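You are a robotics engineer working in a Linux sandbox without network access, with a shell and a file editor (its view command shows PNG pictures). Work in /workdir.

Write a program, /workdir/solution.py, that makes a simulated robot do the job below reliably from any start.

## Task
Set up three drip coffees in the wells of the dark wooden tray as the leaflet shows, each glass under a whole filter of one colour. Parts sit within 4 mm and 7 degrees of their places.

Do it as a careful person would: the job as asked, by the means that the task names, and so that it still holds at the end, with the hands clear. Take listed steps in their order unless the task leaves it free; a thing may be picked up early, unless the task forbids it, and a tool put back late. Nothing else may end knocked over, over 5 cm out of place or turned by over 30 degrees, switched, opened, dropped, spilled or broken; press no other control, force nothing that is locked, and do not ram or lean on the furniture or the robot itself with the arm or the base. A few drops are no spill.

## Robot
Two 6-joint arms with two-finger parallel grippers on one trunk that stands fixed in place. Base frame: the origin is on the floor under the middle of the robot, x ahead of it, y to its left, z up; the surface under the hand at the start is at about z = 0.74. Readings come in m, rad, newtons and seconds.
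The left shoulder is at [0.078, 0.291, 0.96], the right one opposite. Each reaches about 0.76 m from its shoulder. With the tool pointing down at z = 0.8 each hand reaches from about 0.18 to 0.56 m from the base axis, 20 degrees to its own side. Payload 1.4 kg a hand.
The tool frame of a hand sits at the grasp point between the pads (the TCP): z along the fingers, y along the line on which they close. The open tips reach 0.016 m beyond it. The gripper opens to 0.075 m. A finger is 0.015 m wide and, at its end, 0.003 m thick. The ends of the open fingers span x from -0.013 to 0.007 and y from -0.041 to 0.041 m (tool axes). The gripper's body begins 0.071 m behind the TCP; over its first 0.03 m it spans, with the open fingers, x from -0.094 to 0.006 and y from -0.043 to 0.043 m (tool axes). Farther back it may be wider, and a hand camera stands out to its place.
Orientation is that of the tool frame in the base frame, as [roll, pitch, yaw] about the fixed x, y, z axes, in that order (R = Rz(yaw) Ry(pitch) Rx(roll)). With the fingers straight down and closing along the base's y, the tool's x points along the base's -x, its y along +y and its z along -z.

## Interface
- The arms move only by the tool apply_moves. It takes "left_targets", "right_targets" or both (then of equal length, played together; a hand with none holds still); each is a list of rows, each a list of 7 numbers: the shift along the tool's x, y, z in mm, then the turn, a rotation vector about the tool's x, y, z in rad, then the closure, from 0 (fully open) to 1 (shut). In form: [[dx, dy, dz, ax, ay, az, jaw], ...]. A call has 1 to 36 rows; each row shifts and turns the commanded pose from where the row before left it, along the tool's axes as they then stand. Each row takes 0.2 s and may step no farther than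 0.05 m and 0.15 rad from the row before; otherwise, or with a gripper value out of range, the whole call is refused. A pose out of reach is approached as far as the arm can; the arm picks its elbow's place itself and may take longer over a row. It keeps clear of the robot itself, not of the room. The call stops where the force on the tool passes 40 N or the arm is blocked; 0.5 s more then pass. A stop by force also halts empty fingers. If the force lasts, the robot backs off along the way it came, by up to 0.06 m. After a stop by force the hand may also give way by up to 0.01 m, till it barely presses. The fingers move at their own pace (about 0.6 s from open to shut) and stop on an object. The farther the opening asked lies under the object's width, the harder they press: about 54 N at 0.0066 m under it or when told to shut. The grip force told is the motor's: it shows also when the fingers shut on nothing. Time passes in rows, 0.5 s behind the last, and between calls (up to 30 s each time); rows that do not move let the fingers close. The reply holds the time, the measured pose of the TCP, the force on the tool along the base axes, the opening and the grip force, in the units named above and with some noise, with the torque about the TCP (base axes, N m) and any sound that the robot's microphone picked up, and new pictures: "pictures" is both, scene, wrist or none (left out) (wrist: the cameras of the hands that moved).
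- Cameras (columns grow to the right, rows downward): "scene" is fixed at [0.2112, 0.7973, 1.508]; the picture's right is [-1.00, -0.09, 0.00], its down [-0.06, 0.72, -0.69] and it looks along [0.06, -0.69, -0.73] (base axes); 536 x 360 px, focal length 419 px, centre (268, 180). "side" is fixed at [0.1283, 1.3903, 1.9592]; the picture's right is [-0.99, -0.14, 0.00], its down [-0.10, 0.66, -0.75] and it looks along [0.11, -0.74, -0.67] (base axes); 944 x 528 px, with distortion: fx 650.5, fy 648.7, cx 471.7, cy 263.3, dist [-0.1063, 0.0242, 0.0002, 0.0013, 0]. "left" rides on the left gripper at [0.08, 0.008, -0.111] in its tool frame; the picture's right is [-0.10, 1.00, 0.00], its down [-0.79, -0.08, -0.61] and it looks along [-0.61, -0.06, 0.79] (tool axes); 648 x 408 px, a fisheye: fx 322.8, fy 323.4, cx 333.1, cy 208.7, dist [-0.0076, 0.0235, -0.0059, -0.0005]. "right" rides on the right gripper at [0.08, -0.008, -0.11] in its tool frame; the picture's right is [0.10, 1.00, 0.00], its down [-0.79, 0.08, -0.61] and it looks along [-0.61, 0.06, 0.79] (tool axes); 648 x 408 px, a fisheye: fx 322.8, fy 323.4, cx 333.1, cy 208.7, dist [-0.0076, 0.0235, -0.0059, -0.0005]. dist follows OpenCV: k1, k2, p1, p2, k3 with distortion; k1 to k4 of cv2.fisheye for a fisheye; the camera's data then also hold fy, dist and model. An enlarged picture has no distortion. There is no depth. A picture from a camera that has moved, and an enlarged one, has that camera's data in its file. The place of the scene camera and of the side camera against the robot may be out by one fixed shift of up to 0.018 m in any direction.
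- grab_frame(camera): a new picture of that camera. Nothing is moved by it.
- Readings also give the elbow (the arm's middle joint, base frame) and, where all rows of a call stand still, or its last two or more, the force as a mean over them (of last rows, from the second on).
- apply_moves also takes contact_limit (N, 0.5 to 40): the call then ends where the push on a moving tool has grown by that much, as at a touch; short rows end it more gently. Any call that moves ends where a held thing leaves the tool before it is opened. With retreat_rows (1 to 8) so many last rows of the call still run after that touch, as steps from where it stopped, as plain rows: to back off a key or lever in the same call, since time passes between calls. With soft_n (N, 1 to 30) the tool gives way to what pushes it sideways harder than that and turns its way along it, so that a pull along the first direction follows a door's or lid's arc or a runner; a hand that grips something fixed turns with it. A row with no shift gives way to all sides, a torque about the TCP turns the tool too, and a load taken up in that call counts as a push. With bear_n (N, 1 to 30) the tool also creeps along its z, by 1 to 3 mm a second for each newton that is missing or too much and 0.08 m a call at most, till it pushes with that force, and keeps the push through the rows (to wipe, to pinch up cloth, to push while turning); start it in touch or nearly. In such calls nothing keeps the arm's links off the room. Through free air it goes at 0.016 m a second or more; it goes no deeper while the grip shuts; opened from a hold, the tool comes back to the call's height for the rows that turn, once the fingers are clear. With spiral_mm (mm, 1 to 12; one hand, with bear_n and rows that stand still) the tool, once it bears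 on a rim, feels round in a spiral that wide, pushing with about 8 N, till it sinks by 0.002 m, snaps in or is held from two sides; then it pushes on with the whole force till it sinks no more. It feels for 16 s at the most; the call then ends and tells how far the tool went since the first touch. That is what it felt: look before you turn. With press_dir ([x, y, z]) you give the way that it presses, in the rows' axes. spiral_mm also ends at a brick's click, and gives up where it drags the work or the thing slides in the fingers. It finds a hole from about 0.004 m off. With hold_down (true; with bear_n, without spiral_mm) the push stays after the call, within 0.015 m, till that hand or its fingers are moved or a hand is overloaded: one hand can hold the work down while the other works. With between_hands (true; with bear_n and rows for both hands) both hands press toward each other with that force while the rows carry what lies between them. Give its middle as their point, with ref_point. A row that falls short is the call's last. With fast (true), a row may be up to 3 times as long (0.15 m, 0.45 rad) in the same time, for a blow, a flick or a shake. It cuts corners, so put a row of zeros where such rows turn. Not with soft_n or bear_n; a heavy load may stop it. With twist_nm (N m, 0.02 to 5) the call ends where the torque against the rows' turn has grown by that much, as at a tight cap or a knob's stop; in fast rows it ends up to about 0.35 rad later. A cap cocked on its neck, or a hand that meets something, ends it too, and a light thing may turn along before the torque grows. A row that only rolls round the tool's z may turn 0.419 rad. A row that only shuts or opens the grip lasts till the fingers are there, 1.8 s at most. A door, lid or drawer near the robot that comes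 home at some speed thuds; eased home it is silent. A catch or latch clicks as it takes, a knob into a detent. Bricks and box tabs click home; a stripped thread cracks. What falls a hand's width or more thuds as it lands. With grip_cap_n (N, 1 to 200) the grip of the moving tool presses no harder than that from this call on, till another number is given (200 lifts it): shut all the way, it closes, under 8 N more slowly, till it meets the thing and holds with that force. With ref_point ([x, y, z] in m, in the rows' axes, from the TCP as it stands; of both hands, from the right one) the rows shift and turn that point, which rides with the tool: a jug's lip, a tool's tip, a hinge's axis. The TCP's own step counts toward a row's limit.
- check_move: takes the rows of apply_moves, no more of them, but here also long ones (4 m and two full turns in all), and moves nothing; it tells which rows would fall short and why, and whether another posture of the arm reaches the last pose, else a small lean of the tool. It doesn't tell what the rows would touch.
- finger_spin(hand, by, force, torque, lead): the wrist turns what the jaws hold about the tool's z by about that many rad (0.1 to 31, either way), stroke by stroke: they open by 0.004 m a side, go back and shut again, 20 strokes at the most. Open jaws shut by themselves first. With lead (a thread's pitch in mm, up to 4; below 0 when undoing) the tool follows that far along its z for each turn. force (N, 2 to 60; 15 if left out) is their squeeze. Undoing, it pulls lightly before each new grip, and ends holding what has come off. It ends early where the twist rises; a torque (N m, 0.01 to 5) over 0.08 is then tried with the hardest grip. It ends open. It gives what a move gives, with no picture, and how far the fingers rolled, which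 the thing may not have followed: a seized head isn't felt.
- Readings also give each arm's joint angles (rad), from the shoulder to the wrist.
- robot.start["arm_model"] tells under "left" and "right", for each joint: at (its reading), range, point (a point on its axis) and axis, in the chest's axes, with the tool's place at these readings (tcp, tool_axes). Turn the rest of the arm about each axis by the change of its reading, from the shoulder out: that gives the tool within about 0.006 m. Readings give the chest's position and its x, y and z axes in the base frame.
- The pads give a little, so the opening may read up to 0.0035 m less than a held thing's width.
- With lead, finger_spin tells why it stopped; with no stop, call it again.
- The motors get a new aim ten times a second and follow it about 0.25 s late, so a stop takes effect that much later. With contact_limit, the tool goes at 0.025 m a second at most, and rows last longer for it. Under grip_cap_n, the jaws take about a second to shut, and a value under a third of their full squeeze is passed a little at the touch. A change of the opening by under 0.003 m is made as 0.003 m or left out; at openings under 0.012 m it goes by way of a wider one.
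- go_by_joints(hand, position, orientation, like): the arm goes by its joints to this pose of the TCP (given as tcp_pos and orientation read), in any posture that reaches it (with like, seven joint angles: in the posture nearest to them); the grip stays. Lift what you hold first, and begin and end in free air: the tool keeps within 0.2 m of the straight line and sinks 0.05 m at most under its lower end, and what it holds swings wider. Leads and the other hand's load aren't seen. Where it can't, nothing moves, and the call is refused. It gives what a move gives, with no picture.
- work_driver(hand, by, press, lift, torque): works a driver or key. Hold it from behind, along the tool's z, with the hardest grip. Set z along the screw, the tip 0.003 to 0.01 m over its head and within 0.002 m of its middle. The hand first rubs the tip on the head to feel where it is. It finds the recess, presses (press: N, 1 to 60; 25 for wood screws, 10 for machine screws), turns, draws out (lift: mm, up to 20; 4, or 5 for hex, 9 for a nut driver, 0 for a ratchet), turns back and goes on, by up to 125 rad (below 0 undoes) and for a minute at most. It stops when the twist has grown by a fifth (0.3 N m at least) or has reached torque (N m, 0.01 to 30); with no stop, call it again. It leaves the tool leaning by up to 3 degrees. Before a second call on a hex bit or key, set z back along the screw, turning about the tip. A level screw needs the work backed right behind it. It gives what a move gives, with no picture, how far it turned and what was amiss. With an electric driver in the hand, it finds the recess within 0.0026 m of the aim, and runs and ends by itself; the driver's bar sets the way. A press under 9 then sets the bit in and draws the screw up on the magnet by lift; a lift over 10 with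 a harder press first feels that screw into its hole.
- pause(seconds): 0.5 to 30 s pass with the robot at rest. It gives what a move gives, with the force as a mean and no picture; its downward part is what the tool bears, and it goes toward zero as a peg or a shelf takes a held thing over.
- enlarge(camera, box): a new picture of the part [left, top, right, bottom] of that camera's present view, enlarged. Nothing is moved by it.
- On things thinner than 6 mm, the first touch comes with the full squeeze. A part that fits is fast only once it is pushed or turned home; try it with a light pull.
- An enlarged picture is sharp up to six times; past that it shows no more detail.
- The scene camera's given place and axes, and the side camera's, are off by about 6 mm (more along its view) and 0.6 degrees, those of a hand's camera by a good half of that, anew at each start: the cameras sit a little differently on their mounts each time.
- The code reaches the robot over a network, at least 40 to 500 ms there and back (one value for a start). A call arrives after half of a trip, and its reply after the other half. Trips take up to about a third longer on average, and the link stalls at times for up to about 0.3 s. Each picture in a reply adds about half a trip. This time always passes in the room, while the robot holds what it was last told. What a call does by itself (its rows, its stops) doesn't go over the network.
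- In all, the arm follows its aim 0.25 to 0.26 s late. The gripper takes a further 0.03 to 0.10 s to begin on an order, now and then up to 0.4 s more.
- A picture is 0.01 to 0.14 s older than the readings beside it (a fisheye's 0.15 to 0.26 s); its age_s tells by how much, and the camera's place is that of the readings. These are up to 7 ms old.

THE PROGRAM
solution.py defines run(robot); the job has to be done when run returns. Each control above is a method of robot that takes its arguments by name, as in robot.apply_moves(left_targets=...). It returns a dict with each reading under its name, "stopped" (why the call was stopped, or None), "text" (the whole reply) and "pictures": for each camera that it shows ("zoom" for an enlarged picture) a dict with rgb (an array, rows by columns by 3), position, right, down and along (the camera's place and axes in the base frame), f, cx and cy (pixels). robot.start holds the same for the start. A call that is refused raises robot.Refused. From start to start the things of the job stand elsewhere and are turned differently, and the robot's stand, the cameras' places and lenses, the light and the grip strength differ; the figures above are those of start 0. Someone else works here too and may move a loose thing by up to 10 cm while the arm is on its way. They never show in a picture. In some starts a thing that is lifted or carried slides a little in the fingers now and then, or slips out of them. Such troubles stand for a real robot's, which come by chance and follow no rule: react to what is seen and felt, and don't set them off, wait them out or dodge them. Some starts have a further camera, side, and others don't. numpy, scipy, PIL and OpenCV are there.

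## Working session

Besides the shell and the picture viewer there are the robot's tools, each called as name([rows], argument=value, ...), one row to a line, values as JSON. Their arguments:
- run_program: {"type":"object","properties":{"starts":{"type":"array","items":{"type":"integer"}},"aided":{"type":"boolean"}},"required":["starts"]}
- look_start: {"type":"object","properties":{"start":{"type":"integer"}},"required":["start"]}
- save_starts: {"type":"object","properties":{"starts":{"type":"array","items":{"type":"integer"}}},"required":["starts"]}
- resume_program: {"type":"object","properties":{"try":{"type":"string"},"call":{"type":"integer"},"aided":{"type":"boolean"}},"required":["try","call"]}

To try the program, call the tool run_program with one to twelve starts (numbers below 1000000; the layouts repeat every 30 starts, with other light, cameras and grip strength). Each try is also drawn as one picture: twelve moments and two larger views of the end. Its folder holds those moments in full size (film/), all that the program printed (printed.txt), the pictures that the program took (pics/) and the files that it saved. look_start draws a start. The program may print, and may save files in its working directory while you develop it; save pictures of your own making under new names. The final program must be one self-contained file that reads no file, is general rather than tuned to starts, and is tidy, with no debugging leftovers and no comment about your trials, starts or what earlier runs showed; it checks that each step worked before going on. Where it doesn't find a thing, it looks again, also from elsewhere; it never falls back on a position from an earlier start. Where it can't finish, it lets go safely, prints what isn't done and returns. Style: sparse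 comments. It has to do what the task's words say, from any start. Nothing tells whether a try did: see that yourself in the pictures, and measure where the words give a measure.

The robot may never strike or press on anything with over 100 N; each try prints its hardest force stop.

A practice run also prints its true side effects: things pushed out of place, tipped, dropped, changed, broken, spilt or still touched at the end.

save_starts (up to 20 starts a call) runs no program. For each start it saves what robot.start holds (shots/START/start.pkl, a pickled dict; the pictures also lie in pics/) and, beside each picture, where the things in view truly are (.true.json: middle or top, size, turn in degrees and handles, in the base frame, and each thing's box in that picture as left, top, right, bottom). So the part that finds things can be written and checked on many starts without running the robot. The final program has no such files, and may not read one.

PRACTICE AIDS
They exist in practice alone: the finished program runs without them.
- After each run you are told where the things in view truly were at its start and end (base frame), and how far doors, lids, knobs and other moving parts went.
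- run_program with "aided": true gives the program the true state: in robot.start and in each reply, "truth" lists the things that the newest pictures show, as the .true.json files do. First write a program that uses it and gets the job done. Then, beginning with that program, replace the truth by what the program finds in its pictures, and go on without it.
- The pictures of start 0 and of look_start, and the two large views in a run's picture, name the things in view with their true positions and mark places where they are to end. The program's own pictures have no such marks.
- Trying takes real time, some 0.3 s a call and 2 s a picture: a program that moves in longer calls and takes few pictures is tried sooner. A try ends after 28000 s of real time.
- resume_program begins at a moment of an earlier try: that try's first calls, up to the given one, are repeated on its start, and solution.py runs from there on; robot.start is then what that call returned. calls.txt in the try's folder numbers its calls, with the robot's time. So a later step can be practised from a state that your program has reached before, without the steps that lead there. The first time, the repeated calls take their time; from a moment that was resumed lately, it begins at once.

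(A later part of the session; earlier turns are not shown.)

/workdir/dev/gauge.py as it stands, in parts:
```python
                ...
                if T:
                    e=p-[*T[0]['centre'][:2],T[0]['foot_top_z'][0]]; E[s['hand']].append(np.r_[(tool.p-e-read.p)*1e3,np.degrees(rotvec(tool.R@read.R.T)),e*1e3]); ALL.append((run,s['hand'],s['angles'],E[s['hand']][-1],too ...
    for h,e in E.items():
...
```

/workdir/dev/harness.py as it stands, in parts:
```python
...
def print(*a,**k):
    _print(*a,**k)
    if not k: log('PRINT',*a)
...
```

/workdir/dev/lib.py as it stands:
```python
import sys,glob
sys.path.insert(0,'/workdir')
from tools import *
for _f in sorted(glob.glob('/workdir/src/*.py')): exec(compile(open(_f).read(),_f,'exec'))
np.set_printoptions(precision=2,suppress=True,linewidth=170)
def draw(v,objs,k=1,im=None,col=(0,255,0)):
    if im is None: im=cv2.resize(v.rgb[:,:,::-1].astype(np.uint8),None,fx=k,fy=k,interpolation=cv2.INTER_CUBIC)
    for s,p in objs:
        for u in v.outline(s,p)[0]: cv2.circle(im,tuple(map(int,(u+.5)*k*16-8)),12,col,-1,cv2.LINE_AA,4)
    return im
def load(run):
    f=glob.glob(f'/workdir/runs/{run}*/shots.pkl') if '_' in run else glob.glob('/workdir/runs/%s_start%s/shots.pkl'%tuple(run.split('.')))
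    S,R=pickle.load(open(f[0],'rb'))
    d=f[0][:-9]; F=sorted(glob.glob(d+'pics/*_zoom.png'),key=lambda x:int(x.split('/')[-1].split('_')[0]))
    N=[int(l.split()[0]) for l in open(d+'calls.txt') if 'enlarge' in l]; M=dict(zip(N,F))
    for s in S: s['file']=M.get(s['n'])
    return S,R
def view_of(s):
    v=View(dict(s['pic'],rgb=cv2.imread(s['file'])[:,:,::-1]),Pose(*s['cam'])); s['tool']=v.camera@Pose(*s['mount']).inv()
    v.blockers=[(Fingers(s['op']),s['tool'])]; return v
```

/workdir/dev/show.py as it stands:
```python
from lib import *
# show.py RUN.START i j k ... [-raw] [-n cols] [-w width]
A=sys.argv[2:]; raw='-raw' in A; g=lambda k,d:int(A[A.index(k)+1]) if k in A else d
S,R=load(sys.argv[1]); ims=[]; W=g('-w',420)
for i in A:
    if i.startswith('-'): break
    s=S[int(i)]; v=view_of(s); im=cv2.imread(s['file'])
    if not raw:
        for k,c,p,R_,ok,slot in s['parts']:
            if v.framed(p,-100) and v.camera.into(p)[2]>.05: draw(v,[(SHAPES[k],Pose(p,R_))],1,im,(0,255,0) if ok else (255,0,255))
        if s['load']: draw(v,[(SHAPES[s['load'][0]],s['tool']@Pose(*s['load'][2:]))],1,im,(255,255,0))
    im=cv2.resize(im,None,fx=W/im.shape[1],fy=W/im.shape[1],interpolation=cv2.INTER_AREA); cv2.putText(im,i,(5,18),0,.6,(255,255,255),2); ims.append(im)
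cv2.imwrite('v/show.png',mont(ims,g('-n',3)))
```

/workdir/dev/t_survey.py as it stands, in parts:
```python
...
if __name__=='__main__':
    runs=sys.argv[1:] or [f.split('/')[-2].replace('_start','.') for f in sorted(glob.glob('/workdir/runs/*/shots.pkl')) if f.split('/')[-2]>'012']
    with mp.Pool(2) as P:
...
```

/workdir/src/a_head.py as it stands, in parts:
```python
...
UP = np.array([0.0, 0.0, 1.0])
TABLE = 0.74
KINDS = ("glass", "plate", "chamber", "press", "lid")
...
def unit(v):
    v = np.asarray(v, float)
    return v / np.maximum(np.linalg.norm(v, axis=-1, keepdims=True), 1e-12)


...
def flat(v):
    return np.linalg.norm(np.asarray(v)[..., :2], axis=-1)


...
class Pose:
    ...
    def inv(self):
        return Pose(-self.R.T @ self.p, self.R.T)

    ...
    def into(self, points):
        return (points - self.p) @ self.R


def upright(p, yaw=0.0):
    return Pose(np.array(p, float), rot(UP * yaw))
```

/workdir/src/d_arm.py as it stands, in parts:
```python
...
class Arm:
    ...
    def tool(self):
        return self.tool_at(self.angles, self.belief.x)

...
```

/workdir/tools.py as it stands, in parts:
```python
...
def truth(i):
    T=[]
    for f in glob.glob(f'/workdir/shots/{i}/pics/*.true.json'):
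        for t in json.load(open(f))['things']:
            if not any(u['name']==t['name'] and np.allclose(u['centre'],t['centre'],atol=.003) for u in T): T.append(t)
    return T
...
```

run_program(starts=[103,109,106,99,105,98,101,102,110,111,112,113], aided=true)

```text
start 103: the program ran to its end; ended at 1562 s after 915 calls; force stops 0; side effects: none; picture: runs/020_start103/film.png
truly, at the start (base frame, m): coffee tray middle [0.382, -0.02, 0.749], turned -88.0 degrees; coffee glass middle [0.238, 0.315, 0.779], turned 70.0 degrees; red filter plate middle [0.475, 0.398, 0.772], turned -92.0 degrees; red filter chamber middle [0.506, -0.123, 0.768], turned 0.0 degrees; red filter press middle [0.261, 0.048, 0.756], turned -102.0 degrees; red filter lid middle [0.28, -0.472, 0.754], turned -162.0 degrees; coffee glass middle [0.253, 0.171, 0.779], turned -99.0 degrees; gold filter plate middle [0.595, 0.395, 0.772], turned -92.0 degrees; gold filter chamber middle [0.206, -0.261, 0.768], turned 160.0 degrees; gold filter press middle [0.458, -0.28, 0.756], turned 94.0 degrees; gold filter lid middle [0.434, -0.361, 0.754], turned 88.0 degrees; coffee glass middle [0.503, 0.189, 0.779], turned -94.0 degrees; blue filter plate middle [0.356, 0.402, 0.772], turned -92.0 degrees; blue filter chamber middle [0.303, -0.308, 0.768], turned 23.0 degrees; blue filter press middle [0.498, 0.038, 0.756], turned 38.0 degrees; blue filter lid middle [0.554, -0.376, 0.754], turned -92.0 degrees
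truly, at the end (base frame, m): coffee tray middle [0.382, -0.02, 0.749], turned -88.0 degrees; coffee glass middle [0.386, -0.135, 0.79], turned 46.0 degrees; red filter plate middle [0.379, 0.097, 0.831], turned -138.0 degrees; red filter chamber middle [0.38, 0.098, 0.859], turned -40.0 degrees; red filter press middle [0.38, 0.098, 0.869], turned -60.0 degrees; red filter lid middle [0.38, 0.097, 0.895], turned -51.0 degrees; coffee glass middle [0.379, 0.097, 0.79], turned -98.0 degrees; gold filter plate middle [0.38, -0.022, 0.831], turned -147.0 degrees; gold filter chamber middle [0.207, -0.174, 0.768], turned 161.0 degrees; gold filter press middle [0.458, -0.28, 0.756], turned 94.0 degrees; gold filter lid middle [0.434, -0.361, 0.754], turned 88.0 degrees; coffee glass middle [0.381, -0.021, 0.79], turned -136.0 degrees; blue filter plate middle [0.386, -0.135, 0.831], turned -167.0 degrees; blue filter chamber middle [0.387, -0.134, 0.859], turned 51.0 degrees; blue filter press middle [0.387, -0.134, 0.869], turned -7.0 degrees; blue filter lid middle [0.386, -0.135, 0.895], turned -68.0 degrees
Trouble: the fingers do not get down to the gold chamber
Not in place: gold chamber, gold press, gold lid
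VERDICT ['gold chamber d233 t0 z0.740', 'gold press d271 t0 z0.740', 'gold lid d345 t0 z0.740'] worst 344.9
calls 914 sim 1560.7 real 1168

start 109: the program ran to its end; ended at 1283 s after 856 calls; force stops 0; side effects: none; picture: runs/020_start109/film.png
truly, at the start (base frame, m): coffee tray middle [0.37, -0.037, 0.749], turned -90.0 degrees; coffee glass middle [0.201, 0.218, 0.779], turned 22.0 degrees; red filter plate middle [0.47, 0.329, 0.772], turned -95.0 degrees; red filter chamber middle [0.587, -0.326, 0.768], turned -23.0 degrees; red filter press middle [0.222, -0.064, 0.756], turned -109.0 degrees; red filter lid middle [0.209, -0.526, 0.754], turned -5.0 degrees; coffee glass middle [0.392, 0.216, 0.779], turned -99.0 degrees; gold filter plate middle [0.589, 0.319, 0.772], turned -95.0 degrees; gold filter chamber middle [0.338, -0.457, 0.768], turned 53.0 degrees; gold filter press middle [0.216, -0.163, 0.756], turned -71.0 degrees; gold filter lid middle [0.257, -0.245, 0.754], turned 6.0 degrees; coffee glass middle [0.511, 0.096, 0.779], turned 125.0 degrees; blue filter plate middle [0.35, 0.34, 0.772], turned -95.0 degrees; blue filter chamber middle [0.252, -0.347, 0.768], turned 74.0 degrees; blue filter press middle [0.181, 0.119, 0.756], turned -53.0 degrees; blue filter lid middle [0.375, -0.341, 0.754], turned 74.0 degrees
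truly, at the end (base frame, m): coffee tray middle [0.37, -0.037, 0.749], turned -90.0 degrees; coffee glass middle [0.201, 0.218, 0.779], turned 22.0 degrees; red filter plate middle [0.373, 0.078, 0.831], turned -135.0 degrees; red filter chamber middle [0.373, 0.079, 0.859], turned 31.0 degrees; red filter press middle [0.374, 0.079, 0.869], turned -55.0 degrees; red filter lid middle [0.374, 0.079, 0.895], turned 137.0 degrees; coffee glass middle [0.372, 0.078, 0.79], turned -121.0 degrees; gold filter plate middle [0.37, -0.037, 0.831], turned -145.0 degrees; gold filter chamber middle [0.37, -0.036, 0.859], turned 123.0 degrees; gold filter press middle [0.216, -0.163, 0.756], turned -71.0 degrees; gold filter lid middle [0.257, -0.245, 0.754], turned 6.0 degrees; coffee glass middle [0.371, -0.037, 0.79], turned 79.0 degrees; blue filter plate middle [0.35, 0.34, 0.772], turned -95.0 degrees; blue filter chamber middle [0.252, -0.347, 0.768], turned 74.0 degrees; blue filter press middle [0.181, 0.119, 0.756], turned -53.0 degrees; blue filter lid middle [0.375, -0.341, 0.754], turned 74.0 degrees
Not in place: clear glass, blue plate, blue chamber, gold press, blue press, gold lid, blue lid
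VERDICT ['red press d4 t0 z0.853', 'red lid d4 t0 z0.881', 'gold press d199 t0 z0.740', 'gold lid d237 t0 z0.740'] worst 492.4
calls 855 sim 1282.7 real 1050

start 106: the program ran to its end; ended at 1879 s after 1189 calls; force stops 0; side effects: none; picture: runs/020_start106/film.png
truly, at the start (base frame, m): coffee tray middle [0.396, 0.042, 0.749], turned -93.0 degrees; coffee glass middle [0.237, 0.305, 0.779], turned 173.0 degrees; red filter plate middle [0.358, 0.431, 0.772], turned -106.0 degrees; red filter chamber middle [0.4, -0.261, 0.768], turned 111.0 degrees; red filter press middle [0.241, -0.001, 0.756], turned -131.0 degrees; red filter lid middle [0.227, -0.32, 0.754], turned 121.0 degrees; coffee glass middle [0.53, 0.274, 0.779], turned 62.0 degrees; gold filter plate middle [0.474, 0.398, 0.772], turned -106.0 degrees; gold filter chamber middle [0.216, -0.22, 0.768], turned 102.0 degrees; gold filter press middle [0.227, 0.215, 0.756], turned -50.0 degrees; gold filter lid middle [0.358, -0.35, 0.754], turned -79.0 degrees; coffee glass middle [0.531, 0.053, 0.779], turned 61.0 degrees; blue filter plate middle [0.243, 0.463, 0.772], turned -106.0 degrees; blue filter chamber middle [0.222, -0.477, 0.768], turned 21.0 degrees; blue filter press middle [0.359, 0.278, 0.756], turned 104.0 degrees; blue filter lid middle [0.502, -0.308, 0.754], turned 128.0 degrees
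truly, at the end (base frame, m): coffee tray middle [0.397, 0.042, 0.749], turned -93.0 degrees; coffee glass middle [0.391, -0.074, 0.79], turned 154.0 degrees; red filter plate middle [0.404, 0.156, 0.831], turned -150.0 degrees; red filter chamber middle [0.404, 0.158, 0.859], turned 159.0 degrees; red filter press middle [0.405, 0.158, 0.869], turned -72.0 degrees; red filter lid middle [0.227, -0.32, 0.754], turned 121.0 degrees; coffee glass middle [0.403, 0.156, 0.79], turned 42.0 degrees; gold filter plate middle [0.396, 0.04, 0.831], turned -156.0 degrees; gold filter chamber middle [0.216, -0.22, 0.768], turned 102.0 degrees; gold filter press middle [0.227, 0.215, 0.756], turned -50.0 degrees; gold filter lid middle [0.358, -0.35, 0.754], turned -79.0 degrees; blue filter plate middle [0.39, -0.074, 0.831], turned 126.0 degrees; blue filter chamber middle [0.389, -0.074, 0.859], turned 104.0 degrees; blue filter press middle [0.389, -0.074, 0.869], turned 59.0 degrees; blue filter lid middle [0.389, -0.075, 0.895], turned 164.0 degrees; plate rest middle [0.358, 0.431, 0.752], turned -106.0 degrees
Not in place: gold chamber, gold press, red lid, gold lid
VERDICT ['red lid d508 t0 z0.740', 'gold glass d114 t0 z0.751', 'gold chamber d318 t0 z0.740', 'gold press d243 t0 z0.740'] worst 508.3
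calls 1188 sim 1877.8 real 1404

start 99: the program ran to its end; ended at 1340 s after 1007 calls; force stops 0; side effects: none; picture: runs/020_start99/film.png
truly, at the start (base frame, m): coffee tray middle [0.513, 0.028, 0.749], turned 69.0 degrees; coffee glass middle [0.313, 0.278, 0.779], turned 175.0 degrees; red filter plate middle [0.561, 0.43, 0.772], turned -81.0 degrees; red filter chamber middle [0.411, -0.346, 0.768], turned 120.0 degrees; red filter press middle [0.331, -0.051, 0.756], turned 137.0 degrees; red filter lid middle [0.549, -0.222, 0.754], turned 31.0 degrees; coffee glass middle [0.413, 0.306, 0.779], turned 80.0 degrees; gold filter plate middle [0.68, 0.449, 0.772], turned -81.0 degrees; gold filter chamber middle [0.435, -0.217, 0.768], turned -164.0 degrees; gold filter press middle [0.341, -0.213, 0.756], turned 163.0 degrees; gold filter lid middle [0.48, -0.453, 0.754], turned 30.0 degrees; coffee glass middle [0.576, 0.323, 0.779], turned -25.0 degrees; blue filter plate middle [0.443, 0.411, 0.772], turned -81.0 degrees; blue filter chamber middle [0.692, -0.271, 0.768], turned -46.0 degrees; blue filter press middle [0.332, 0.107, 0.756], turned -76.0 degrees; blue filter lid middle [0.593, -0.491, 0.754], turned -145.0 degrees
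truly, at the end (base frame, m): coffee tray middle [0.513, 0.028, 0.749], turned 69.0 degrees; coffee glass middle [0.471, -0.079, 0.79], turned -177.0 degrees; red filter plate middle [0.554, 0.135, 0.831], turned -113.0 degrees; red filter chamber middle [0.556, 0.135, 0.859], turned -131.0 degrees; red filter press middle [0.556, 0.134, 0.869], turned 172.0 degrees; red filter lid middle [0.555, 0.136, 0.895], turned 93.0 degrees; coffee glass middle [0.554, 0.135, 0.79], turned 60.0 degrees; gold filter plate middle [0.514, 0.029, 0.831], turned -123.0 degrees; gold filter chamber middle [0.515, 0.029, 0.859], turned -141.0 degrees; gold filter press middle [0.516, 0.028, 0.869], turned -166.0 degrees; gold filter lid middle [0.515, 0.03, 0.895], turned 86.0 degrees; coffee glass middle [0.514, 0.028, 0.79], turned -58.0 degrees; blue filter plate middle [0.472, -0.079, 0.831], turned -141.0 degrees; blue filter chamber middle [0.471, -0.08, 0.859], turned -21.0 degrees; blue filter press middle [0.472, -0.08, 0.869], turned -105.0 degrees; blue filter lid middle [0.471, -0.08, 0.895], turned -96.0 degrees
The three coffees are set up.
VERDICT ok worst 3.0
calls 1006 sim 1339.2 real 1128

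start 105: the program ran to its end; ended at 1368 s after 1159 calls; force stops 0; side effects: none; picture: runs/020_start105/film.png
truly, at the start (base frame, m): coffee tray middle [0.449, -0.055, 0.749], turned -91.0 degrees; coffee glass middle [0.391, 0.2, 0.779], turned 91.0 degrees; red filter plate middle [0.425, 0.331, 0.772], turned -95.0 degrees; red filter chamber middle [0.717, -0.281, 0.768], turned 6.0 degrees; red filter press middle [0.294, -0.222, 0.756], turned -161.0 degrees; red filter lid middle [0.378, -0.291, 0.754], turned 99.0 degrees; coffee glass middle [0.395, 0.473, 0.779], turned 106.0 degrees; gold filter plate middle [0.544, 0.321, 0.772], turned -95.0 degrees; gold filter chamber middle [0.581, -0.177, 0.768], turned -121.0 degrees; gold filter press middle [0.29, -0.048, 0.756], turned -104.0 degrees; gold filter lid middle [0.438, -0.479, 0.754], turned 171.0 degrees; coffee glass middle [0.584, 0.105, 0.779], turned -121.0 degrees; blue filter plate middle [0.305, 0.34, 0.772], turned -95.0 degrees; blue filter chamber middle [0.577, 0.002, 0.768], turned -48.0 degrees; blue filter press middle [0.299, 0.166, 0.756], turned 144.0 degrees; blue filter lid middle [0.606, -0.301, 0.754], turned 108.0 degrees
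truly, at the end (base frame, m): coffee tray middle [0.449, -0.055, 0.749], turned -91.0 degrees; coffee glass middle [0.45, 0.059, 0.79], turned 76.0 degrees; red filter plate middle [0.45, 0.06, 0.831], turned -132.0 degrees; red filter chamber middle [0.45, 0.06, 0.859], turned 50.0 degrees; red filter press middle [0.45, 0.06, 0.869], turned -127.0 degrees; red filter lid middle [0.45, 0.061, 0.895], turned 141.0 degrees; coffee glass middle [0.45, -0.056, 0.79], turned 36.0 degrees; gold filter plate middle [0.45, -0.055, 0.831], turned -140.0 degrees; gold filter chamber middle [0.452, -0.055, 0.859], turned -89.0 degrees; gold filter press middle [0.453, -0.054, 0.869], turned -131.0 degrees; gold filter lid middle [0.451, -0.054, 0.895], turned -132.0 degrees; coffee glass middle [0.446, -0.171, 0.79], turned -147.0 degrees; blue filter plate middle [0.447, -0.17, 0.831], turned 160.0 degrees; blue filter chamber middle [0.448, -0.169, 0.859], turned -93.0 degrees; blue filter press middle [0.449, -0.169, 0.869], turned 100.0 degrees; blue filter lid middle [0.447, -0.17, 0.895], turned 127.0 degrees
Trouble: the fingers do not get down to the red chamber
Trouble: the left arm stopped: stopped in row 5 (left hand): the held thing left the tool; the commanded pose is now the measured one
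Trouble: the red chamber has left the fingers
The three coffees are set up.
VERDICT ['gold press d4 t0 z0.853'] worst 4.1
calls 1158 sim 1367.2 real 1163

start 98: the program ran to its end; ended at 1237 s after 886 calls; force stops 0; side effects: none; picture: runs/020_start98/film.png
truly, at the start (base frame, m): coffee tray middle [0.389, 0.073, 0.749], turned -84.0 degrees; coffee glass middle [0.514, 0.327, 0.779], turned 110.0 degrees; red filter plate middle [0.401, 0.439, 0.772], turned -88.0 degrees; red filter chamber middle [0.63, -0.421, 0.768], turned 2.0 degrees; red filter press middle [0.538, 0.163, 0.756], turned -165.0 degrees; red filter lid middle [0.338, -0.374, 0.754], turned 24.0 degrees; coffee glass middle [0.489, 0.572, 0.779], turned -109.0 degrees; gold filter plate middle [0.521, 0.444, 0.772], turned -88.0 degrees; gold filter chamber middle [0.37, -0.21, 0.768], turned -26.0 degrees; gold filter press middle [0.573, -0.198, 0.756], turned -64.0 degrees; gold filter lid middle [0.526, -0.417, 0.754], turned -117.0 degrees; coffee glass middle [0.41, 0.334, 0.779], turned 153.0 degrees; blue filter plate middle [0.281, 0.434, 0.772], turned -88.0 degrees; blue filter chamber middle [0.579, 0.004, 0.768], turned -171.0 degrees; blue filter press middle [0.247, 0.201, 0.756], turned 133.0 degrees; blue filter lid middle [0.579, -0.307, 0.754], turned -123.0 degrees
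truly, at the end (base frame, m): coffee tray middle [0.389, 0.073, 0.749], turned -84.0 degrees; coffee glass middle [0.389, 0.073, 0.79], turned 72.0 degrees; red filter plate middle [0.376, 0.186, 0.831], turned -127.0 degrees; red filter chamber middle [0.377, 0.187, 0.859], turned 71.0 degrees; red filter press middle [0.377, 0.188, 0.869], turned -111.0 degrees; red filter lid middle [0.378, 0.187, 0.895], turned 119.0 degrees; coffee glass middle [0.403, -0.042, 0.79], turned -151.0 degrees; gold filter plate middle [0.389, 0.073, 0.831], turned -139.0 degrees; gold filter chamber middle [0.391, 0.074, 0.859], turned 7.0 degrees; gold filter press middle [0.392, 0.075, 0.869], turned -15.0 degrees; gold filter lid middle [0.392, 0.075, 0.895], turned -66.0 degrees; coffee glass middle [0.376, 0.187, 0.79], turned 127.0 degrees; blue filter plate middle [0.403, -0.042, 0.831], turned 174.0 degrees; blue filter chamber middle [0.404, -0.041, 0.859], turned -176.0 degrees; blue filter press middle [0.403, -0.042, 0.869], turned 88.0 degrees; blue filter lid middle [0.404, -0.041, 0.895], turned -85.0 degrees
The three coffees are set up.
VERDICT ok worst 3.6
calls 885 sim 1236.5 real 1026

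start 101: the program ran to its end; ended at 1220 s after 877 calls; force stops 0; side effects: none; picture: runs/020_start101/film.png
truly, at the start (base frame, m): coffee tray middle [0.43, -0.05, 0.749], turned -90.0 degrees; coffee glass middle [0.577, 0.063, 0.779], turned -102.0 degrees; red filter plate middle [0.417, 0.385, 0.772], turned -79.0 degrees; red filter chamber middle [0.526, -0.318, 0.768], turned -6.0 degrees; red filter press middle [0.234, -0.25, 0.756], turned 52.0 degrees; red filter lid middle [0.321, -0.509, 0.754], turned -32.0 degrees; coffee glass middle [0.403, 0.201, 0.779], turned 57.0 degrees; gold filter plate middle [0.534, 0.407, 0.772], turned -79.0 degrees; gold filter chamber middle [0.623, -0.448, 0.768], turned -6.0 degrees; gold filter press middle [0.558, -0.182, 0.756], turned -96.0 degrees; gold filter lid middle [0.3, -0.372, 0.754], turned 37.0 degrees; coffee glass middle [0.551, 0.237, 0.779], turned -36.0 degrees; blue filter plate middle [0.299, 0.363, 0.772], turned -79.0 degrees; blue filter chamber middle [0.632, -0.258, 0.768], turned 101.0 degrees; blue filter press middle [0.277, -0.147, 0.756], turned 65.0 degrees; blue filter lid middle [0.452, -0.485, 0.754], turned -82.0 degrees
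truly, at the end (base frame, m): coffee tray middle [0.43, -0.05, 0.749], turned -90.0 degrees; coffee glass middle [0.43, -0.165, 0.79], turned -129.0 degrees; red filter plate middle [0.431, 0.064, 0.831], turned -125.0 degrees; red filter chamber middle [0.432, 0.064, 0.859], turned 41.0 degrees; red filter press middle [0.432, 0.064, 0.869], turned 116.0 degrees; red filter lid middle [0.432, 0.065, 0.895], turned 51.0 degrees; coffee glass middle [0.43, 0.064, 0.79], turned 41.0 degrees; gold filter plate middle [0.431, -0.049, 0.831], turned -135.0 degrees; gold filter chamber middle [0.431, -0.048, 0.859], turned 42.0 degrees; gold filter press middle [0.432, -0.048, 0.869], turned -132.0 degrees; gold filter lid middle [0.432, -0.048, 0.895], turned 121.0 degrees; coffee glass middle [0.43, -0.05, 0.79], turned -72.0 degrees; blue filter plate middle [0.43, -0.166, 0.831], turned 167.0 degrees; blue filter chamber middle [0.43, -0.166, 0.859], turned 118.0 degrees; blue filter press middle [0.431, -0.166, 0.869], turned 27.0 degrees; blue filter lid middle [0.429, -0.166, 0.895], turned -37.0 degrees
The three coffees are set up.
VERDICT ok worst 2.8
calls 876 sim 1219.2 real 1044

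start 102: the program ran to its end; ended at 1162 s after 882 calls; force stops 0; side effects: none; picture: runs/020_start102/film.png
truly, at the start (base frame, m): coffee tray middle [0.422, 0.066, 0.749], turned 93.0 degrees; coffee glass middle [0.297, 0.212, 0.779], turned 135.0 degrees; red filter plate middle [0.529, 0.527, 0.772], turned -103.0 degrees; red filter chamber middle [0.303, -0.093, 0.768], turned -165.0 degrees; red filter press middle [0.293, -0.009, 0.756], turned -66.0 degrees; red filter lid middle [0.311, -0.219, 0.754], turned 89.0 degrees; coffee glass middle [0.311, 0.324, 0.779], turned 85.0 degrees; gold filter plate middle [0.646, 0.499, 0.772], turned -103.0 degrees; gold filter chamber middle [0.582, 0.014, 0.768], turned 150.0 degrees; gold filter press middle [0.576, -0.084, 0.756], turned 43.0 degrees; gold filter lid middle [0.398, -0.211, 0.754], turned 73.0 degrees; coffee glass middle [0.569, 0.126, 0.779], turned -71.0 degrees; blue filter plate middle [0.412, 0.554, 0.772], turned -103.0 degrees; blue filter chamber middle [0.408, -0.355, 0.768], turned 108.0 degrees; blue filter press middle [0.486, 0.305, 0.756], turned -59.0 degrees; blue filter lid middle [0.605, -0.284, 0.754], turned -97.0 degrees
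truly, at the end (base frame, m): coffee tray middle [0.422, 0.066, 0.749], turned 93.0 degrees; coffee glass middle [0.423, 0.065, 0.79], turned 122.0 degrees; red filter plate middle [0.415, 0.181, 0.831], turned -148.0 degrees; red filter chamber middle [0.416, 0.182, 0.859], turned -125.0 degrees; red filter press middle [0.416, 0.182, 0.869], turned -31.0 degrees; red filter lid middle [0.415, 0.182, 0.895], turned 136.0 degrees; coffee glass middle [0.416, 0.18, 0.79], turned 61.0 degrees; gold filter plate middle [0.423, 0.065, 0.831], turned -148.0 degrees; gold filter chamber middle [0.424, 0.065, 0.859], turned 169.0 degrees; gold filter press middle [0.425, 0.066, 0.869], turned 66.0 degrees; gold filter lid middle [0.424, 0.065, 0.895], turned 109.0 degrees; coffee glass middle [0.429, -0.049, 0.79], turned -108.0 degrees; blue filter plate middle [0.429, -0.049, 0.831], turned 177.0 degrees; blue filter chamber middle [0.43, -0.048, 0.859], turned 151.0 degrees; blue filter press middle [0.43, -0.047, 0.869], turned -103.0 degrees; blue filter lid middle [0.429, -0.048, 0.895], turned -64.0 degrees
The three coffees are set up.
VERDICT ok worst 3.0
calls 881 sim 1161.3 real 938

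start 110: the program ran to its end; ended at 1375 s after 1071 calls; force stops 0; side effects: none; picture: runs/020_start110/film.png
truly, at the start (base frame, m): coffee tray middle [0.489, 0.041, 0.749], turned -91.0 degrees; coffee glass middle [0.289, 0.287, 0.779], turned -33.0 degrees; red filter plate middle [0.532, 0.433, 0.772], turned -81.0 degrees; red filter chamber middle [0.505, -0.347, 0.768], turned 177.0 degrees; red filter press middle [0.375, 0.085, 0.756], turned 122.0 degrees; red filter lid middle [0.469, -0.215, 0.754], turned -17.0 degrees; coffee glass middle [0.354, 0.561, 0.779], turned -93.0 degrees; gold filter plate middle [0.651, 0.452, 0.772], turned -81.0 degrees; gold filter chamber middle [0.608, -0.122, 0.768], turned -32.0 degrees; gold filter press middle [0.338, -0.058, 0.756], turned 93.0 degrees; gold filter lid middle [0.395, -0.41, 0.754], turned 38.0 degrees; coffee glass middle [0.554, 0.292, 0.779], turned 98.0 degrees; blue filter plate middle [0.414, 0.415, 0.772], turned -81.0 degrees; blue filter chamber middle [0.721, -0.289, 0.768], turned 13.0 degrees; blue filter press middle [0.46, 0.287, 0.756], turned 51.0 degrees; blue filter lid middle [0.578, -0.242, 0.754], turned 102.0 degrees
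truly, at the end (base frame, m): coffee tray middle [0.489, 0.041, 0.749], turned -91.0 degrees; coffee glass middle [0.489, 0.04, 0.79], turned -66.0 degrees; red filter plate middle [0.491, 0.155, 0.831], turned -116.0 degrees; red filter chamber middle [0.49, 0.156, 0.859], turned -128.0 degrees; red filter press middle [0.491, 0.155, 0.869], turned 126.0 degrees; red filter lid middle [0.489, 0.156, 0.895], turned 15.0 degrees; coffee glass middle [0.487, -0.075, 0.79], turned -177.0 degrees; gold filter plate middle [0.49, 0.04, 0.831], turned -121.0 degrees; gold filter chamber middle [0.491, 0.04, 0.859], turned -10.0 degrees; gold filter press middle [0.493, 0.04, 0.869], turned 114.0 degrees; gold filter lid middle [0.491, 0.04, 0.895], turned 96.0 degrees; coffee glass middle [0.492, 0.155, 0.79], turned 80.0 degrees; blue filter plate middle [0.486, -0.074, 0.831], turned -140.0 degrees; blue filter chamber middle [0.486, -0.073, 0.859], turned 40.0 degrees; blue filter press middle [0.486, -0.072, 0.869], turned 7.0 degrees; blue filter lid middle [0.486, -0.073, 0.895], turned 136.0 degrees
Trouble: the left arm stopped: stopped in row 1 (left hand): the held thing left the tool; the commanded pose is now the measured one
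The three coffees are set up.
VERDICT ['gold press d4 t0 z0.853'] worst 4.1
calls 1070 sim 1374.5 real 1162

start 111: the program ran to its end; ended at 1248 s after 1038 calls; force stops 0; side effects: none; picture: runs/020_start111/film.png
truly, at the start (base frame, m): coffee tray middle [0.415, -0.018, 0.749], turned 81.0 degrees; coffee glass middle [0.305, 0.218, 0.779], turned 175.0 degrees; red filter plate middle [0.507, 0.345, 0.772], turned -94.0 degrees; red filter chamber middle [0.278, -0.479, 0.768], turned 151.0 degrees; red filter press middle [0.272, -0.022, 0.756], turned 29.0 degrees; red filter lid middle [0.445, -0.295, 0.754], turned -117.0 degrees; coffee glass middle [0.478, 0.24, 0.779], turned 102.0 degrees; gold filter plate middle [0.627, 0.337, 0.772], turned -94.0 degrees; gold filter chamber middle [0.265, -0.181, 0.768], turned 98.0 degrees; gold filter press middle [0.323, -0.387, 0.756], turned 43.0 degrees; gold filter lid middle [0.489, -0.452, 0.754], turned 62.0 degrees; coffee glass middle [0.574, 0.144, 0.779], turned 164.0 degrees; blue filter plate middle [0.387, 0.354, 0.772], turned -94.0 degrees; blue filter chamber middle [0.291, -0.292, 0.768], turned 61.0 degrees; blue filter press middle [0.259, 0.065, 0.756], turned -32.0 degrees; blue filter lid middle [0.591, -0.453, 0.754], turned -137.0 degrees
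truly, at the end (base frame, m): coffee tray middle [0.415, -0.018, 0.749], turned 81.0 degrees; coffee glass middle [0.433, 0.095, 0.79], turned 165.0 degrees; red filter plate middle [0.432, 0.096, 0.831], turned -128.0 degrees; red filter chamber middle [0.434, 0.097, 0.859], turned -98.0 degrees; red filter press middle [0.434, 0.097, 0.869], turned 69.0 degrees; red filter lid middle [0.433, 0.098, 0.895], turned -71.0 degrees; coffee glass middle [0.416, -0.018, 0.79], turned 67.0 degrees; gold filter plate middle [0.416, -0.019, 0.831], turned -140.0 degrees; gold filter chamber middle [0.416, -0.019, 0.859], turned 122.0 degrees; gold filter press middle [0.417, -0.018, 0.869], turned 111.0 degrees; gold filter lid middle [0.417, -0.019, 0.895], turned 120.0 degrees; coffee glass middle [0.399, -0.132, 0.79], turned 132.0 degrees; blue filter plate middle [0.398, -0.132, 0.831], turned -156.0 degrees; blue filter chamber middle [0.398, -0.131, 0.859], turned 86.0 degrees; blue filter press middle [0.398, -0.132, 0.869], turned -78.0 degrees; blue filter lid middle [0.397, -0.131, 0.895], turned -106.0 degrees
The three coffees are set up.
VERDICT ok worst 2.4
calls 1037 sim 1248.0 real 1116

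start 112: the program ran to its end; ended at 1166 s after 797 calls; force stops 0; side effects: none; picture: runs/020_start112/film.png
truly, at the start (base frame, m): coffee tray middle [0.48, 0.05, 0.749], turned -90.0 degrees; coffee glass middle [0.605, 0.35, 0.779], turned -82.0 degrees; red filter plate middle [0.56, 0.453, 0.772], turned -94.0 degrees; red filter chamber middle [0.334, -0.384, 0.768], turned 7.0 degrees; red filter press middle [0.383, 0.031, 0.756], turned -177.0 degrees; red filter lid middle [0.343, -0.203, 0.754], turned 117.0 degrees; coffee glass middle [0.397, 0.33, 0.779], turned -165.0 degrees; gold filter plate middle [0.68, 0.445, 0.772], turned -94.0 degrees; gold filter chamber middle [0.453, -0.432, 0.768], turned -33.0 degrees; gold filter press middle [0.314, 0.146, 0.756], turned -114.0 degrees; gold filter lid middle [0.595, -0.083, 0.754], turned 106.0 degrees; coffee glass middle [0.619, 0.16, 0.779], turned -132.0 degrees; blue filter plate middle [0.441, 0.461, 0.772], turned -94.0 degrees; blue filter chamber middle [0.723, -0.203, 0.768], turned 117.0 degrees; blue filter press middle [0.313, -0.091, 0.756], turned 59.0 degrees; blue filter lid middle [0.574, -0.287, 0.754], turned 105.0 degrees
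truly, at the end (base frame, m): coffee tray middle [0.48, 0.05, 0.749], turned -90.0 degrees; coffee glass middle [0.481, 0.05, 0.79], turned -120.0 degrees; red filter plate middle [0.481, 0.164, 0.831], turned -131.0 degrees; red filter chamber middle [0.481, 0.165, 0.859], turned 92.0 degrees; red filter press middle [0.482, 0.165, 0.869], turned -132.0 degrees; red filter lid middle [0.48, 0.165, 0.895], turned 160.0 degrees; coffee glass middle [0.481, 0.165, 0.79], turned 172.0 degrees; gold filter plate middle [0.481, 0.049, 0.831], turned -138.0 degrees; gold filter chamber middle [0.483, 0.048, 0.859], turned 28.0 degrees; gold filter press middle [0.483, 0.048, 0.869], turned -102.0 degrees; gold filter lid middle [0.482, 0.049, 0.895], turned 124.0 degrees; coffee glass middle [0.527, 0.282, 0.769], turned -9.0 degrees; blue filter plate middle [0.441, 0.461, 0.772], turned -94.0 degrees; blue filter chamber middle [0.723, -0.203, 0.768], turned 117.0 degrees; blue filter press middle [0.313, -0.091, 0.756], turned 59.0 degrees; blue filter lid middle [0.574, -0.287, 0.754], turned 105.0 degrees
Trouble: the left arm stopped: stopped in row 7 (left hand): the held thing left the tool; the commanded pose is now the measured one
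Not in place: clear glass, blue plate, blue chamber, blue press, blue lid
VERDICT ['blue glass d115 t0 z0.751', 'blue plate d527 t0 z0.764', 'blue chamber d279 t0 z0.740', 'blue press d169 t0 z0.740'] worst 527.4
calls 796 sim 1165.2 real 955

start 113: the program ran to its end; ended at 1626 s after 1203 calls; force stops 0; side effects: none; picture: runs/020_start113/film.png
truly, at the start (base frame, m): coffee tray middle [0.536, 0.061, 0.749], turned -88.0 degrees; coffee glass middle [0.692, 0.15, 0.779], turned -36.0 degrees; red filter plate middle [0.581, 0.481, 0.772], turned -77.0 degrees; red filter chamber middle [0.676, 0.037, 0.768], turned 98.0 degrees; red filter press middle [0.4, -0.021, 0.756], turned 116.0 degrees; red filter lid middle [0.42, -0.436, 0.754], turned -34.0 degrees; coffee glass middle [0.506, 0.313, 0.779], turned 5.0 degrees; gold filter plate middle [0.699, 0.507, 0.772], turned -77.0 degrees; gold filter chamber middle [0.509, -0.232, 0.768], turned -100.0 degrees; gold filter press middle [0.424, -0.114, 0.756], turned -163.0 degrees; gold filter lid middle [0.622, -0.317, 0.754], turned 6.0 degrees; coffee glass middle [0.661, 0.367, 0.779], turned 158.0 degrees; blue filter plate middle [0.464, 0.455, 0.772], turned -77.0 degrees; blue filter chamber middle [0.664, -0.063, 0.768], turned 147.0 degrees; blue filter press middle [0.403, 0.273, 0.756], turned -151.0 degrees; blue filter lid middle [0.403, -0.251, 0.754], turned 128.0 degrees
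truly, at the end (base frame, m): coffee tray middle [0.536, 0.061, 0.749], turned -88.0 degrees; coffee glass middle [0.542, -0.055, 0.79], turned -60.0 degrees; red filter plate middle [0.534, 0.176, 0.831], turned -104.0 degrees; red filter chamber middle [0.536, 0.176, 0.859], turned 142.0 degrees; red filter press middle [0.536, 0.177, 0.869], turned 145.0 degrees; red filter lid middle [0.535, 0.176, 0.895], turned 54.0 degrees; coffee glass middle [0.534, 0.175, 0.79], turned -12.0 degrees; gold filter plate middle [0.537, 0.061, 0.831], turned -114.0 degrees; gold filter chamber middle [0.536, 0.062, 0.859], turned -67.0 degrees; gold filter press middle [0.535, 0.062, 0.869], turned -141.0 degrees; gold filter lid middle [0.536, 0.063, 0.895], turned 45.0 degrees; coffee glass middle [0.538, 0.06, 0.79], turned 121.0 degrees; blue filter plate middle [0.541, -0.055, 0.831], turned -134.0 degrees; blue filter chamber middle [0.539, -0.055, 0.859], turned 142.0 degrees; blue filter press middle [0.539, -0.054, 0.869], turned 176.0 degrees; blue filter lid middle [0.539, -0.055, 0.895], turned 147.0 degrees
Trouble: the fingers do not get down to the blue press
The three coffees are set up.
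VERDICT ['red chamber d4 t0 z0.831', 'red press d4 t0 z0.853'] worst 4.2
calls 1202 sim 1625.1 real 1284
```

```bash
cd /workdir && cat > dev/bias.py <<'E'
from lib import *
from collections import defaultdict
D=defaultdict(list)
def tr(s,k,p):
    T=[t for t in s['truth'] if t['name'].split()[-1]==k and flat(np.array(t['centre'])-p)<.04]
    return np.array([*T[0]['centre'][:2],T[0]['foot_top_z'][0]]) if T else None
for f in sorted(glob.glob('/workdir/runs/*/shots.pkl')):
    if f.split('/')[-2][:3] not in sys.argv[1:]: continue
    S,_=pickle.load(open(f,'rb'))
    for i,(s,n) in enumerate(zip(S,S[1:])):
        if s['load'] and not n['load'] and s['load'][0]!='glass':
            k=s['load'][0]; tool=Pose(*s['cam'])@Pose(*s['mount']).inv(); held=tool@Pose(*s['load'][2:])
            if held.p[2]<.8: continue
            bk=KINDS[KINDS.index(k)-1-(k=='lid')]; b=[p for p in s['parts'] if p[0]==bk and flat(p[2]-held.p)<.01]
            if not b: continue
            out=unit(np.cross(tool.R[:,1],UP)); F=np.array([out,np.cross(UP,out),UP]); row=[]
            for u in (S[i-2],S[i-1],s):
                if not u['load']: break
                h=Pose(*u['cam'])@Pose(*u['mount']).inv()@Pose(*u['load'][2:]); bb=[p for p in u['parts'] if p[0]==bk and flat(p[2]-h.p)<.03][0][2]
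                th,tb=tr(u,k,h.p),tr(u,bk,bb)
                if th is None or tb is None: break
                row+=[*F@(h.p-bb-th+tb)]
            else:
                ta,tb2=tr(n,k,held.p),tr(n,bk,bb)
                if ta is not None and tb2 is not None: D[k].append(np.r_[row,F@(h.p-bb),(F@(ta-tb2))[:2],(F@(tb2-tb))[:2],(F@held.R[:,2])[:2]*.0573]*1e3)
for k,v in D.items():
    v=np.array(v); print(k,len(v))
    for name,sl in (('est-true rel, 18mm',slice(0,3)),('6mm',slice(3,6)),('down',slice(6,9)),('est rel down',slice(9,12)),('true rel after',slice(12,14)),('bearer moved',slice(14,16)),('lean',slice(16,18))): print('   %-20s'%name,v[:,sl].mean(0),'sd',v[:,sl].std(0))
E
python3 dev/bias.py 018 019 020
```

```text
plate 72
   est-true rel, 18mm   [0.27 0.27 0.7 ] sd [0.46 0.4  0.53]
   6mm                  [0.42 0.16 0.83] sd [0.47 0.47 0.42]
   down                 [0.34 0.18 0.72] sd [0.43 0.39 0.27]
   est rel down         [ 0.1  -0.3  72.76] sd [0.64 0.48 0.37]
   true rel after       [-0.23 -0.47] sd [0.68 0.63]
   bearer moved         [0. 0.] sd [0. 0.]
   lean                 [0.07 0.  ] sd [0.18 0.11]
chamber 69
   est-true rel, 18mm   [-1.15 -0.22  0.13] sd [0.75 0.47 0.64]
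   6mm                  [-1.13 -0.16  0.03] sd [0.74 0.52 0.51]
   down                 [-1.3  -0.15 -0.02] sd [0.69 0.48 0.46]
   est rel down         [-0.74  0.36  8.08] sd [0.71 0.6  0.5 ]
   true rel after       [0.56 0.45] sd [0.65 0.69]
   bearer moved         [-0.05 -0.03] sd [0.41 0.14]
   lean                 [ 0.06 -0.04] sd [0.23 0.12]
press 68
   est-true rel, 18mm   [-0.41 -0.03  1.13] sd [1.28 0.52 0.83]
   6mm                  [-0.78  0.05  1.37] sd [1.03 0.46 0.77]
   down                 [-0.22 -0.04  1.08] sd [1.22 0.48 0.89]
   est rel down         [ 0.13  0.05 23.03] sd [1.01 0.52 0.79]
   true rel after       [0.37 0.04] sd [0.83 0.59]
   bearer moved         [-0.36 -0.02] sd [1.15 0.44]
   lean                 [-0.33  0.05] sd [0.66 0.25]
lid 67
   est-true rel, 18mm   [ 0.34 -0.23  0.86] sd [0.95 0.49 0.89]
   6mm                  [ 0.37 -0.18  0.79] sd [0.87 0.47 0.9 ]
   down                 [ 0.65 -0.03  0.35] sd [0.76 0.42 0.64]
   est rel down         [ 0.7   0.15 50.38] sd [0.75 0.59 0.5 ]
   true rel after       [-0.04  0.17] sd [0.77 0.72]
   bearer moved         [-0.14 -0.09] sd [0.6  0.33]
   lean                 [ 0.06 -0.02] sd [0.54 0.15]
```

```bash
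cd /workdir && cat > dev/bias2.py <<'E'
from lib import *
from collections import defaultdict
D=defaultdict(list)
def tr(s,k,p):
    T=[t for t in s['truth'] if t['name'].split()[-1]==k and flat(np.array(t['centre'])-p)<.04]
    return np.array([*T[0]['centre'][:2],T[0]['foot_top_z'][0]]) if T else None
Z=defaultdict(list)
for f in sorted(glob.glob('/workdir/runs/*/shots.pkl')):
    if f.split('/')[-2][:3] not in sys.argv[1:]: continue
    S,_=pickle.load(open(f,'rb'))
    for i,(s,n) in enumerate(zip(S,S[1:])):
        if s['load'] and not n['load']:
            k=s['load'][0]; tool=Pose(*s['cam'])@Pose(*s['mount']).inv(); held=tool@Pose(*s['load'][2:])
            tray=[p for p in s['parts'] if p[0]=='tray'][0]; T=[t for u in S[max(i-6,0):i+2] for t in u['truth'] if 'tray' in t['name']]
            if not T: continue
            T=T[-1]; tp=Pose(tray[2],tray[3]); loc=tp.into(held.p)
            if abs(loc[1])>.01: continue
            e=tp.out(loc*[1,0,0])-upright([*T['centre'][:2],TABLE],np.radians(T['yaw'])%np.pi).out(loc*[1,0,0])
            if abs(loc[0])>.05: continue
            out=unit(np.cross(tool.R[:,1],UP)); F=np.array([out,np.cross(UP,out),UP])
            t=tr(s,k,held.p)
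            if t is not None: D[k,'held '+k].append(F@(held.p-t-e)*1e3)
            for u,tag in((S[i-3],'first'),(s,'last'),(n,'after')):
              for p in u['parts']:
                if p[0]!='tray' and flat(p[2]-held.p)<.01 and (t:=tr(u,p[0],p[2])) is not None and KINDS.index(k)-KINDS.index(p[0])<3: D[k,tag+' '+p[0]].append(F@(p[2]-t-e)*1e3); Z[p[0]].append(t[2])
for k,v in sorted(D.items(),key=lambda kv:(KINDS.index(kv[0][0]),kv[0][1].split()[::-1])): print(k,len(v),np.mean(v,0),np.std(v,0))
print({k:np.mean(v) for k,v in Z.items()})
E
python3 dev/bias2.py 018 019 020
```

```text
('glass', 'after glass') 25 [-0.41  0.45  0.  ] [0.77 0.63 0.  ]
('glass', 'held glass') 25 [-0.39  0.16  0.38] [0.34 0.33 0.21]
('plate', 'after glass') 25 [-0.23  0.03  0.11] [0.34 0.32 0.09]
('plate', 'first glass') 25 [-0.08  0.    0.16] [0.5  0.35 0.11]
('plate', 'last glass') 25 [-0.24  0.02  0.13] [0.35 0.32 0.1 ]
('plate', 'after plate') 25 [-0.29  0.7   0.13] [0.71 0.62 0.1 ]
('plate', 'held plate') 25 [0.02 0.22 0.76] [0.32 0.36 0.31]
('chamber', 'after chamber') 22 [-1.   -0.47 -0.06] [0.74 0.65 0.15]
('chamber', 'held chamber') 22 [-1.68 -0.53  0.67] [0.85 0.79 0.39]
('chamber', 'after glass') 22 [-0.12  0.25  0.13] [0.33 0.3  0.1 ]
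('chamber', 'first glass') 22 [-0.1   0.27  0.14] [0.34 0.3  0.1 ]
('chamber', 'last glass') 22 [-0.14  0.21  0.13] [0.34 0.3  0.1 ]
('chamber', 'after plate') 22 [ 0.05 -0.25  0.29] [0.69 0.75 0.15]
('chamber', 'first plate') 22 [0.36 0.02 0.43] [0.52 0.4  0.13]
('chamber', 'last plate') 22 [-0.11 -0.35  0.34] [0.75 0.81 0.15]
('press', 'after chamber') 21 [-1.78  0.04  0.27] [1.52 0.83 0.3 ]
('press', 'first chamber') 21 [-0.81 -0.16  0.03] [0.46 0.48 0.32]
('press', 'last chamber') 21 [-2.72 -0.14  0.2 ] [0.91 0.98 0.3 ]
('press', 'after plate') 21 [-0.54 -0.01  0.43] [0.73 0.82 0.25]
('press', 'first plate') 21 [-0.25  0.02  0.55] [0.72 0.66 0.24]
('press', 'last plate') 21 [-1.17 -0.12  0.5 ] [0.93 0.78 0.38]
('press', 'after press') 21 [-2.46  0.    0.2 ] [1.62 0.81 0.3 ]
('press', 'held press') 21 [-3.73 -0.21  1.6 ] [1.1  0.98 0.46]
('lid', 'after chamber') 21 [-1.4  -0.26  0.24] [1.19 0.68 0.37]
('lid', 'first chamber') 21 [-1.04  0.07  0.14] [0.57 0.6  0.35]
('lid', 'last chamber') 21 [-1.78 -0.45  0.24] [0.82 0.8  0.37]
('lid', 'after lid') 21 [-1.89 -0.44  0.04] [0.94 0.99 0.37]
('lid', 'held lid') 21 [-1.48 -0.42  0.89] [0.79 0.72 0.64]
('lid', 'after press') 21 [-1.85  0.62  0.21] [1.16 1.6  0.28]
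('lid', 'first press') 21 [-1.76  0.66  0.21] [1.58 1.67 0.28]
('lid', 'last press') 21 [-2.32  0.41  0.21] [1.43 1.72 0.28]
{'glass': np.float64(0.7510000000000001), 'plate': np.float64(0.8229935064935067), 'chamber': np.float64(0.8309999999999998), 'press': np.float64(0.8529999999999996), 'lid': np.float64(0.881)}
```

```bash
cd /workdir && python3 -c "
from tools import *
for t in truth(0): print(t['name'],t.get('size'),t['foot_top_z'],t.get('handles'))" | sort -u | head -20; grep -n -B12 -A6 "placed gold press" runs/020_start110/log.txt | cut -c1-150;  grep "look" runs/020_start110/log.txt | grep -n "" | tail -1
```

```text
blue filter chamber [0.058, 0.059, 0.056] [0.74, 0.796] None
blue filter lid [0.062, 0.062, 0.028] [0.74, 0.768] None
blue filter plate [0.082, 0.082, 0.016] [0.764, 0.78] None
blue filter press [0.049, 0.049, 0.033] [0.74, 0.773] None
coffee glass [0.06, 0.062, 0.078] [0.74, 0.818] None
coffee tray [0.36, 0.11, 0.018] [0.74, 0.758] None
gold filter chamber [0.058, 0.059, 0.056] [0.74, 0.796] None
gold filter lid [0.062, 0.062, 0.028] [0.74, 0.768] None
gold filter plate [0.082, 0.082, 0.016] [0.764, 0.78] None
gold filter press [0.049, 0.049, 0.033] [0.74, 0.773] None
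red filter chamber [0.058, 0.059, 0.056] [0.74, 0.796] None
red filter lid [0.062, 0.062, 0.028] [0.74, 0.768] None
red filter plate [0.082, 0.082, 0.016] [0.764, 0.78] None
red filter press [0.049, 0.049, 0.033] [0.74, 0.773] None
635- 790  1001   lower True 24 off [ 0.9 -0.7  0.3] turn [-0.1 -0.0 -0.0] spare 63 F [ 1.4 -1.2  5.0]
636- 792  1002      grip q0.30 [13.8 -0.0 35.8] lean 0.2 axis [-23.4   0.4]
637- 792  1002      fit gch q0.74 s0.75 d[ 0.5 -1.7 -0.3] lean0.3
638- 792  1002      fit gpl q0.65 s0.53 d[ 1.0 -0.2 -2.4] lean1.1
639- 792  1002      fit bpl q0.94 s0.24 d[ 0.4 -1.1 -1.9] lean0.8
640- 792  1002   look 133 l f928 gch gpl bpl
641- 796  1008      fit gch q0.73 s0.88 d[ 0.1 -1.4  2.1] lean0.2
642- 796  1008      fit gpl q0.64 s0.53 d[ 0.3  0.1 -1.8] lean1.4
643- 796  1008      fit bpl q0.93 s0.24 d[-0.0 -0.6 -1.4] lean1.0
644- 796  1008   look 134 l f999 gch gpl bpl
645- 796  1008      fit gpr q0.82 s0.47 d[-1.7  2.2  4.4] lean1.2
646- 796  1008      fit gpr q0.71 s0.55 d[-2.0  2.4  4.7] lean1.2
647: 796  1008  placed gold press truth (array([493.0,  40.0, 853.0]), 0) true rel [ 2.0  0.0 22.0] est rel [ 0.0 -0.4 21.9]
648- 796  1008 PICK blue press left tilt 0.6 cost 1.7 slot 2 spot None
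649- 800  1016      fit bpr q0.88 s1.00 d[-1.7  1.0 -1.9] lean0.2
650- 800  1016      fit rpl q0.88 s0.39 d[ 4.4 -1.8 -2.2] lean0.2
651- 800  1016      fit cgl q0.66 s0.38 d[-1.4  1.6  0.6] lean0.5
652- 800  1016      fit wtr q0.88 s0.23 d[-0.1  0.7  0.4] lean0.2
653- 800  1016   look 135 l f359 bpr rpl cgl wtr
174:1069  1369   look 173 l f1325 rpl
```

```bash
cd /workdir && sed -n 618,636p runs/020_start110/log.txt | cut -c1-130; python3 dev/show.py 020.110 130 131 132 133 134 -n 3 -w 620
```

```text
 756   968      fit bch q0.94 s0.41 d[0.1 1.5 0.8] lean0.4
 756   968      fit bpl q0.95 s0.31 d[ 0.6 -1.6 -1.7] lean0.9
 756   968   look 130 l f831 gch gpl bch bpl
 759   970      grip q0.54 [13.8 -0.1 36.0] lean 1.5 axis [-23.6   0.8]
 759   970      fit gch q0.75 s0.62 d[0.1 0.8 2.0] lean0.4
 759   970      fit gpl q0.68 s0.51 d[ 1.8 -1.0 -2.1] lean1.6
 759   970      fit bch q0.93 s0.35 d[-0.4  0.6  0.7] lean0.5
 759   970      fit bpl q0.94 s0.32 d[ 0.7 -1.6 -1.4] lean1.0
 759   970      fit wtr q0.81 s0.11 d[-0.7  0.4  0.0] lean0.6
 759   970   look 131 l f831 gch gpl bch bpl wtr
 764   976   lower True 5 off [ 0.2 -0.2 39.7] turn [-0.0 -0.1  0.1] spare 64 F [ 4.5 -3.1  0.5]
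 766   977      grip q0.54 [13.8 -0.0 35.8] lean 0.5 axis [-23.4   0.4]
 766   977      fit gch q0.77 s0.61 d[-0.9  0.5  1.6] lean0.2
 766   977      fit gpl q0.66 s0.48 d[ 0.7 -0.5 -1.3] lean1.3
 766   977      fit bch q0.93 s0.34 d[-0.3  0.8  0.9] lean0.6
 766   977      fit bpl q0.94 s0.31 d[ 1.2 -1.7 -1.4] lean1.1
 766   977   look 132 l f831 gch gpl bch bpl
 790  1001   lower True 24 off [ 0.9 -0.7  0.3] turn [-0.1 -0.0 -0.0] spare 63 F [ 1.4 -1.2  5.0]
 792  1002      grip q0.30 [13.8 -0.0 35.8] lean 0.2 axis [-23.4   0.4]
```

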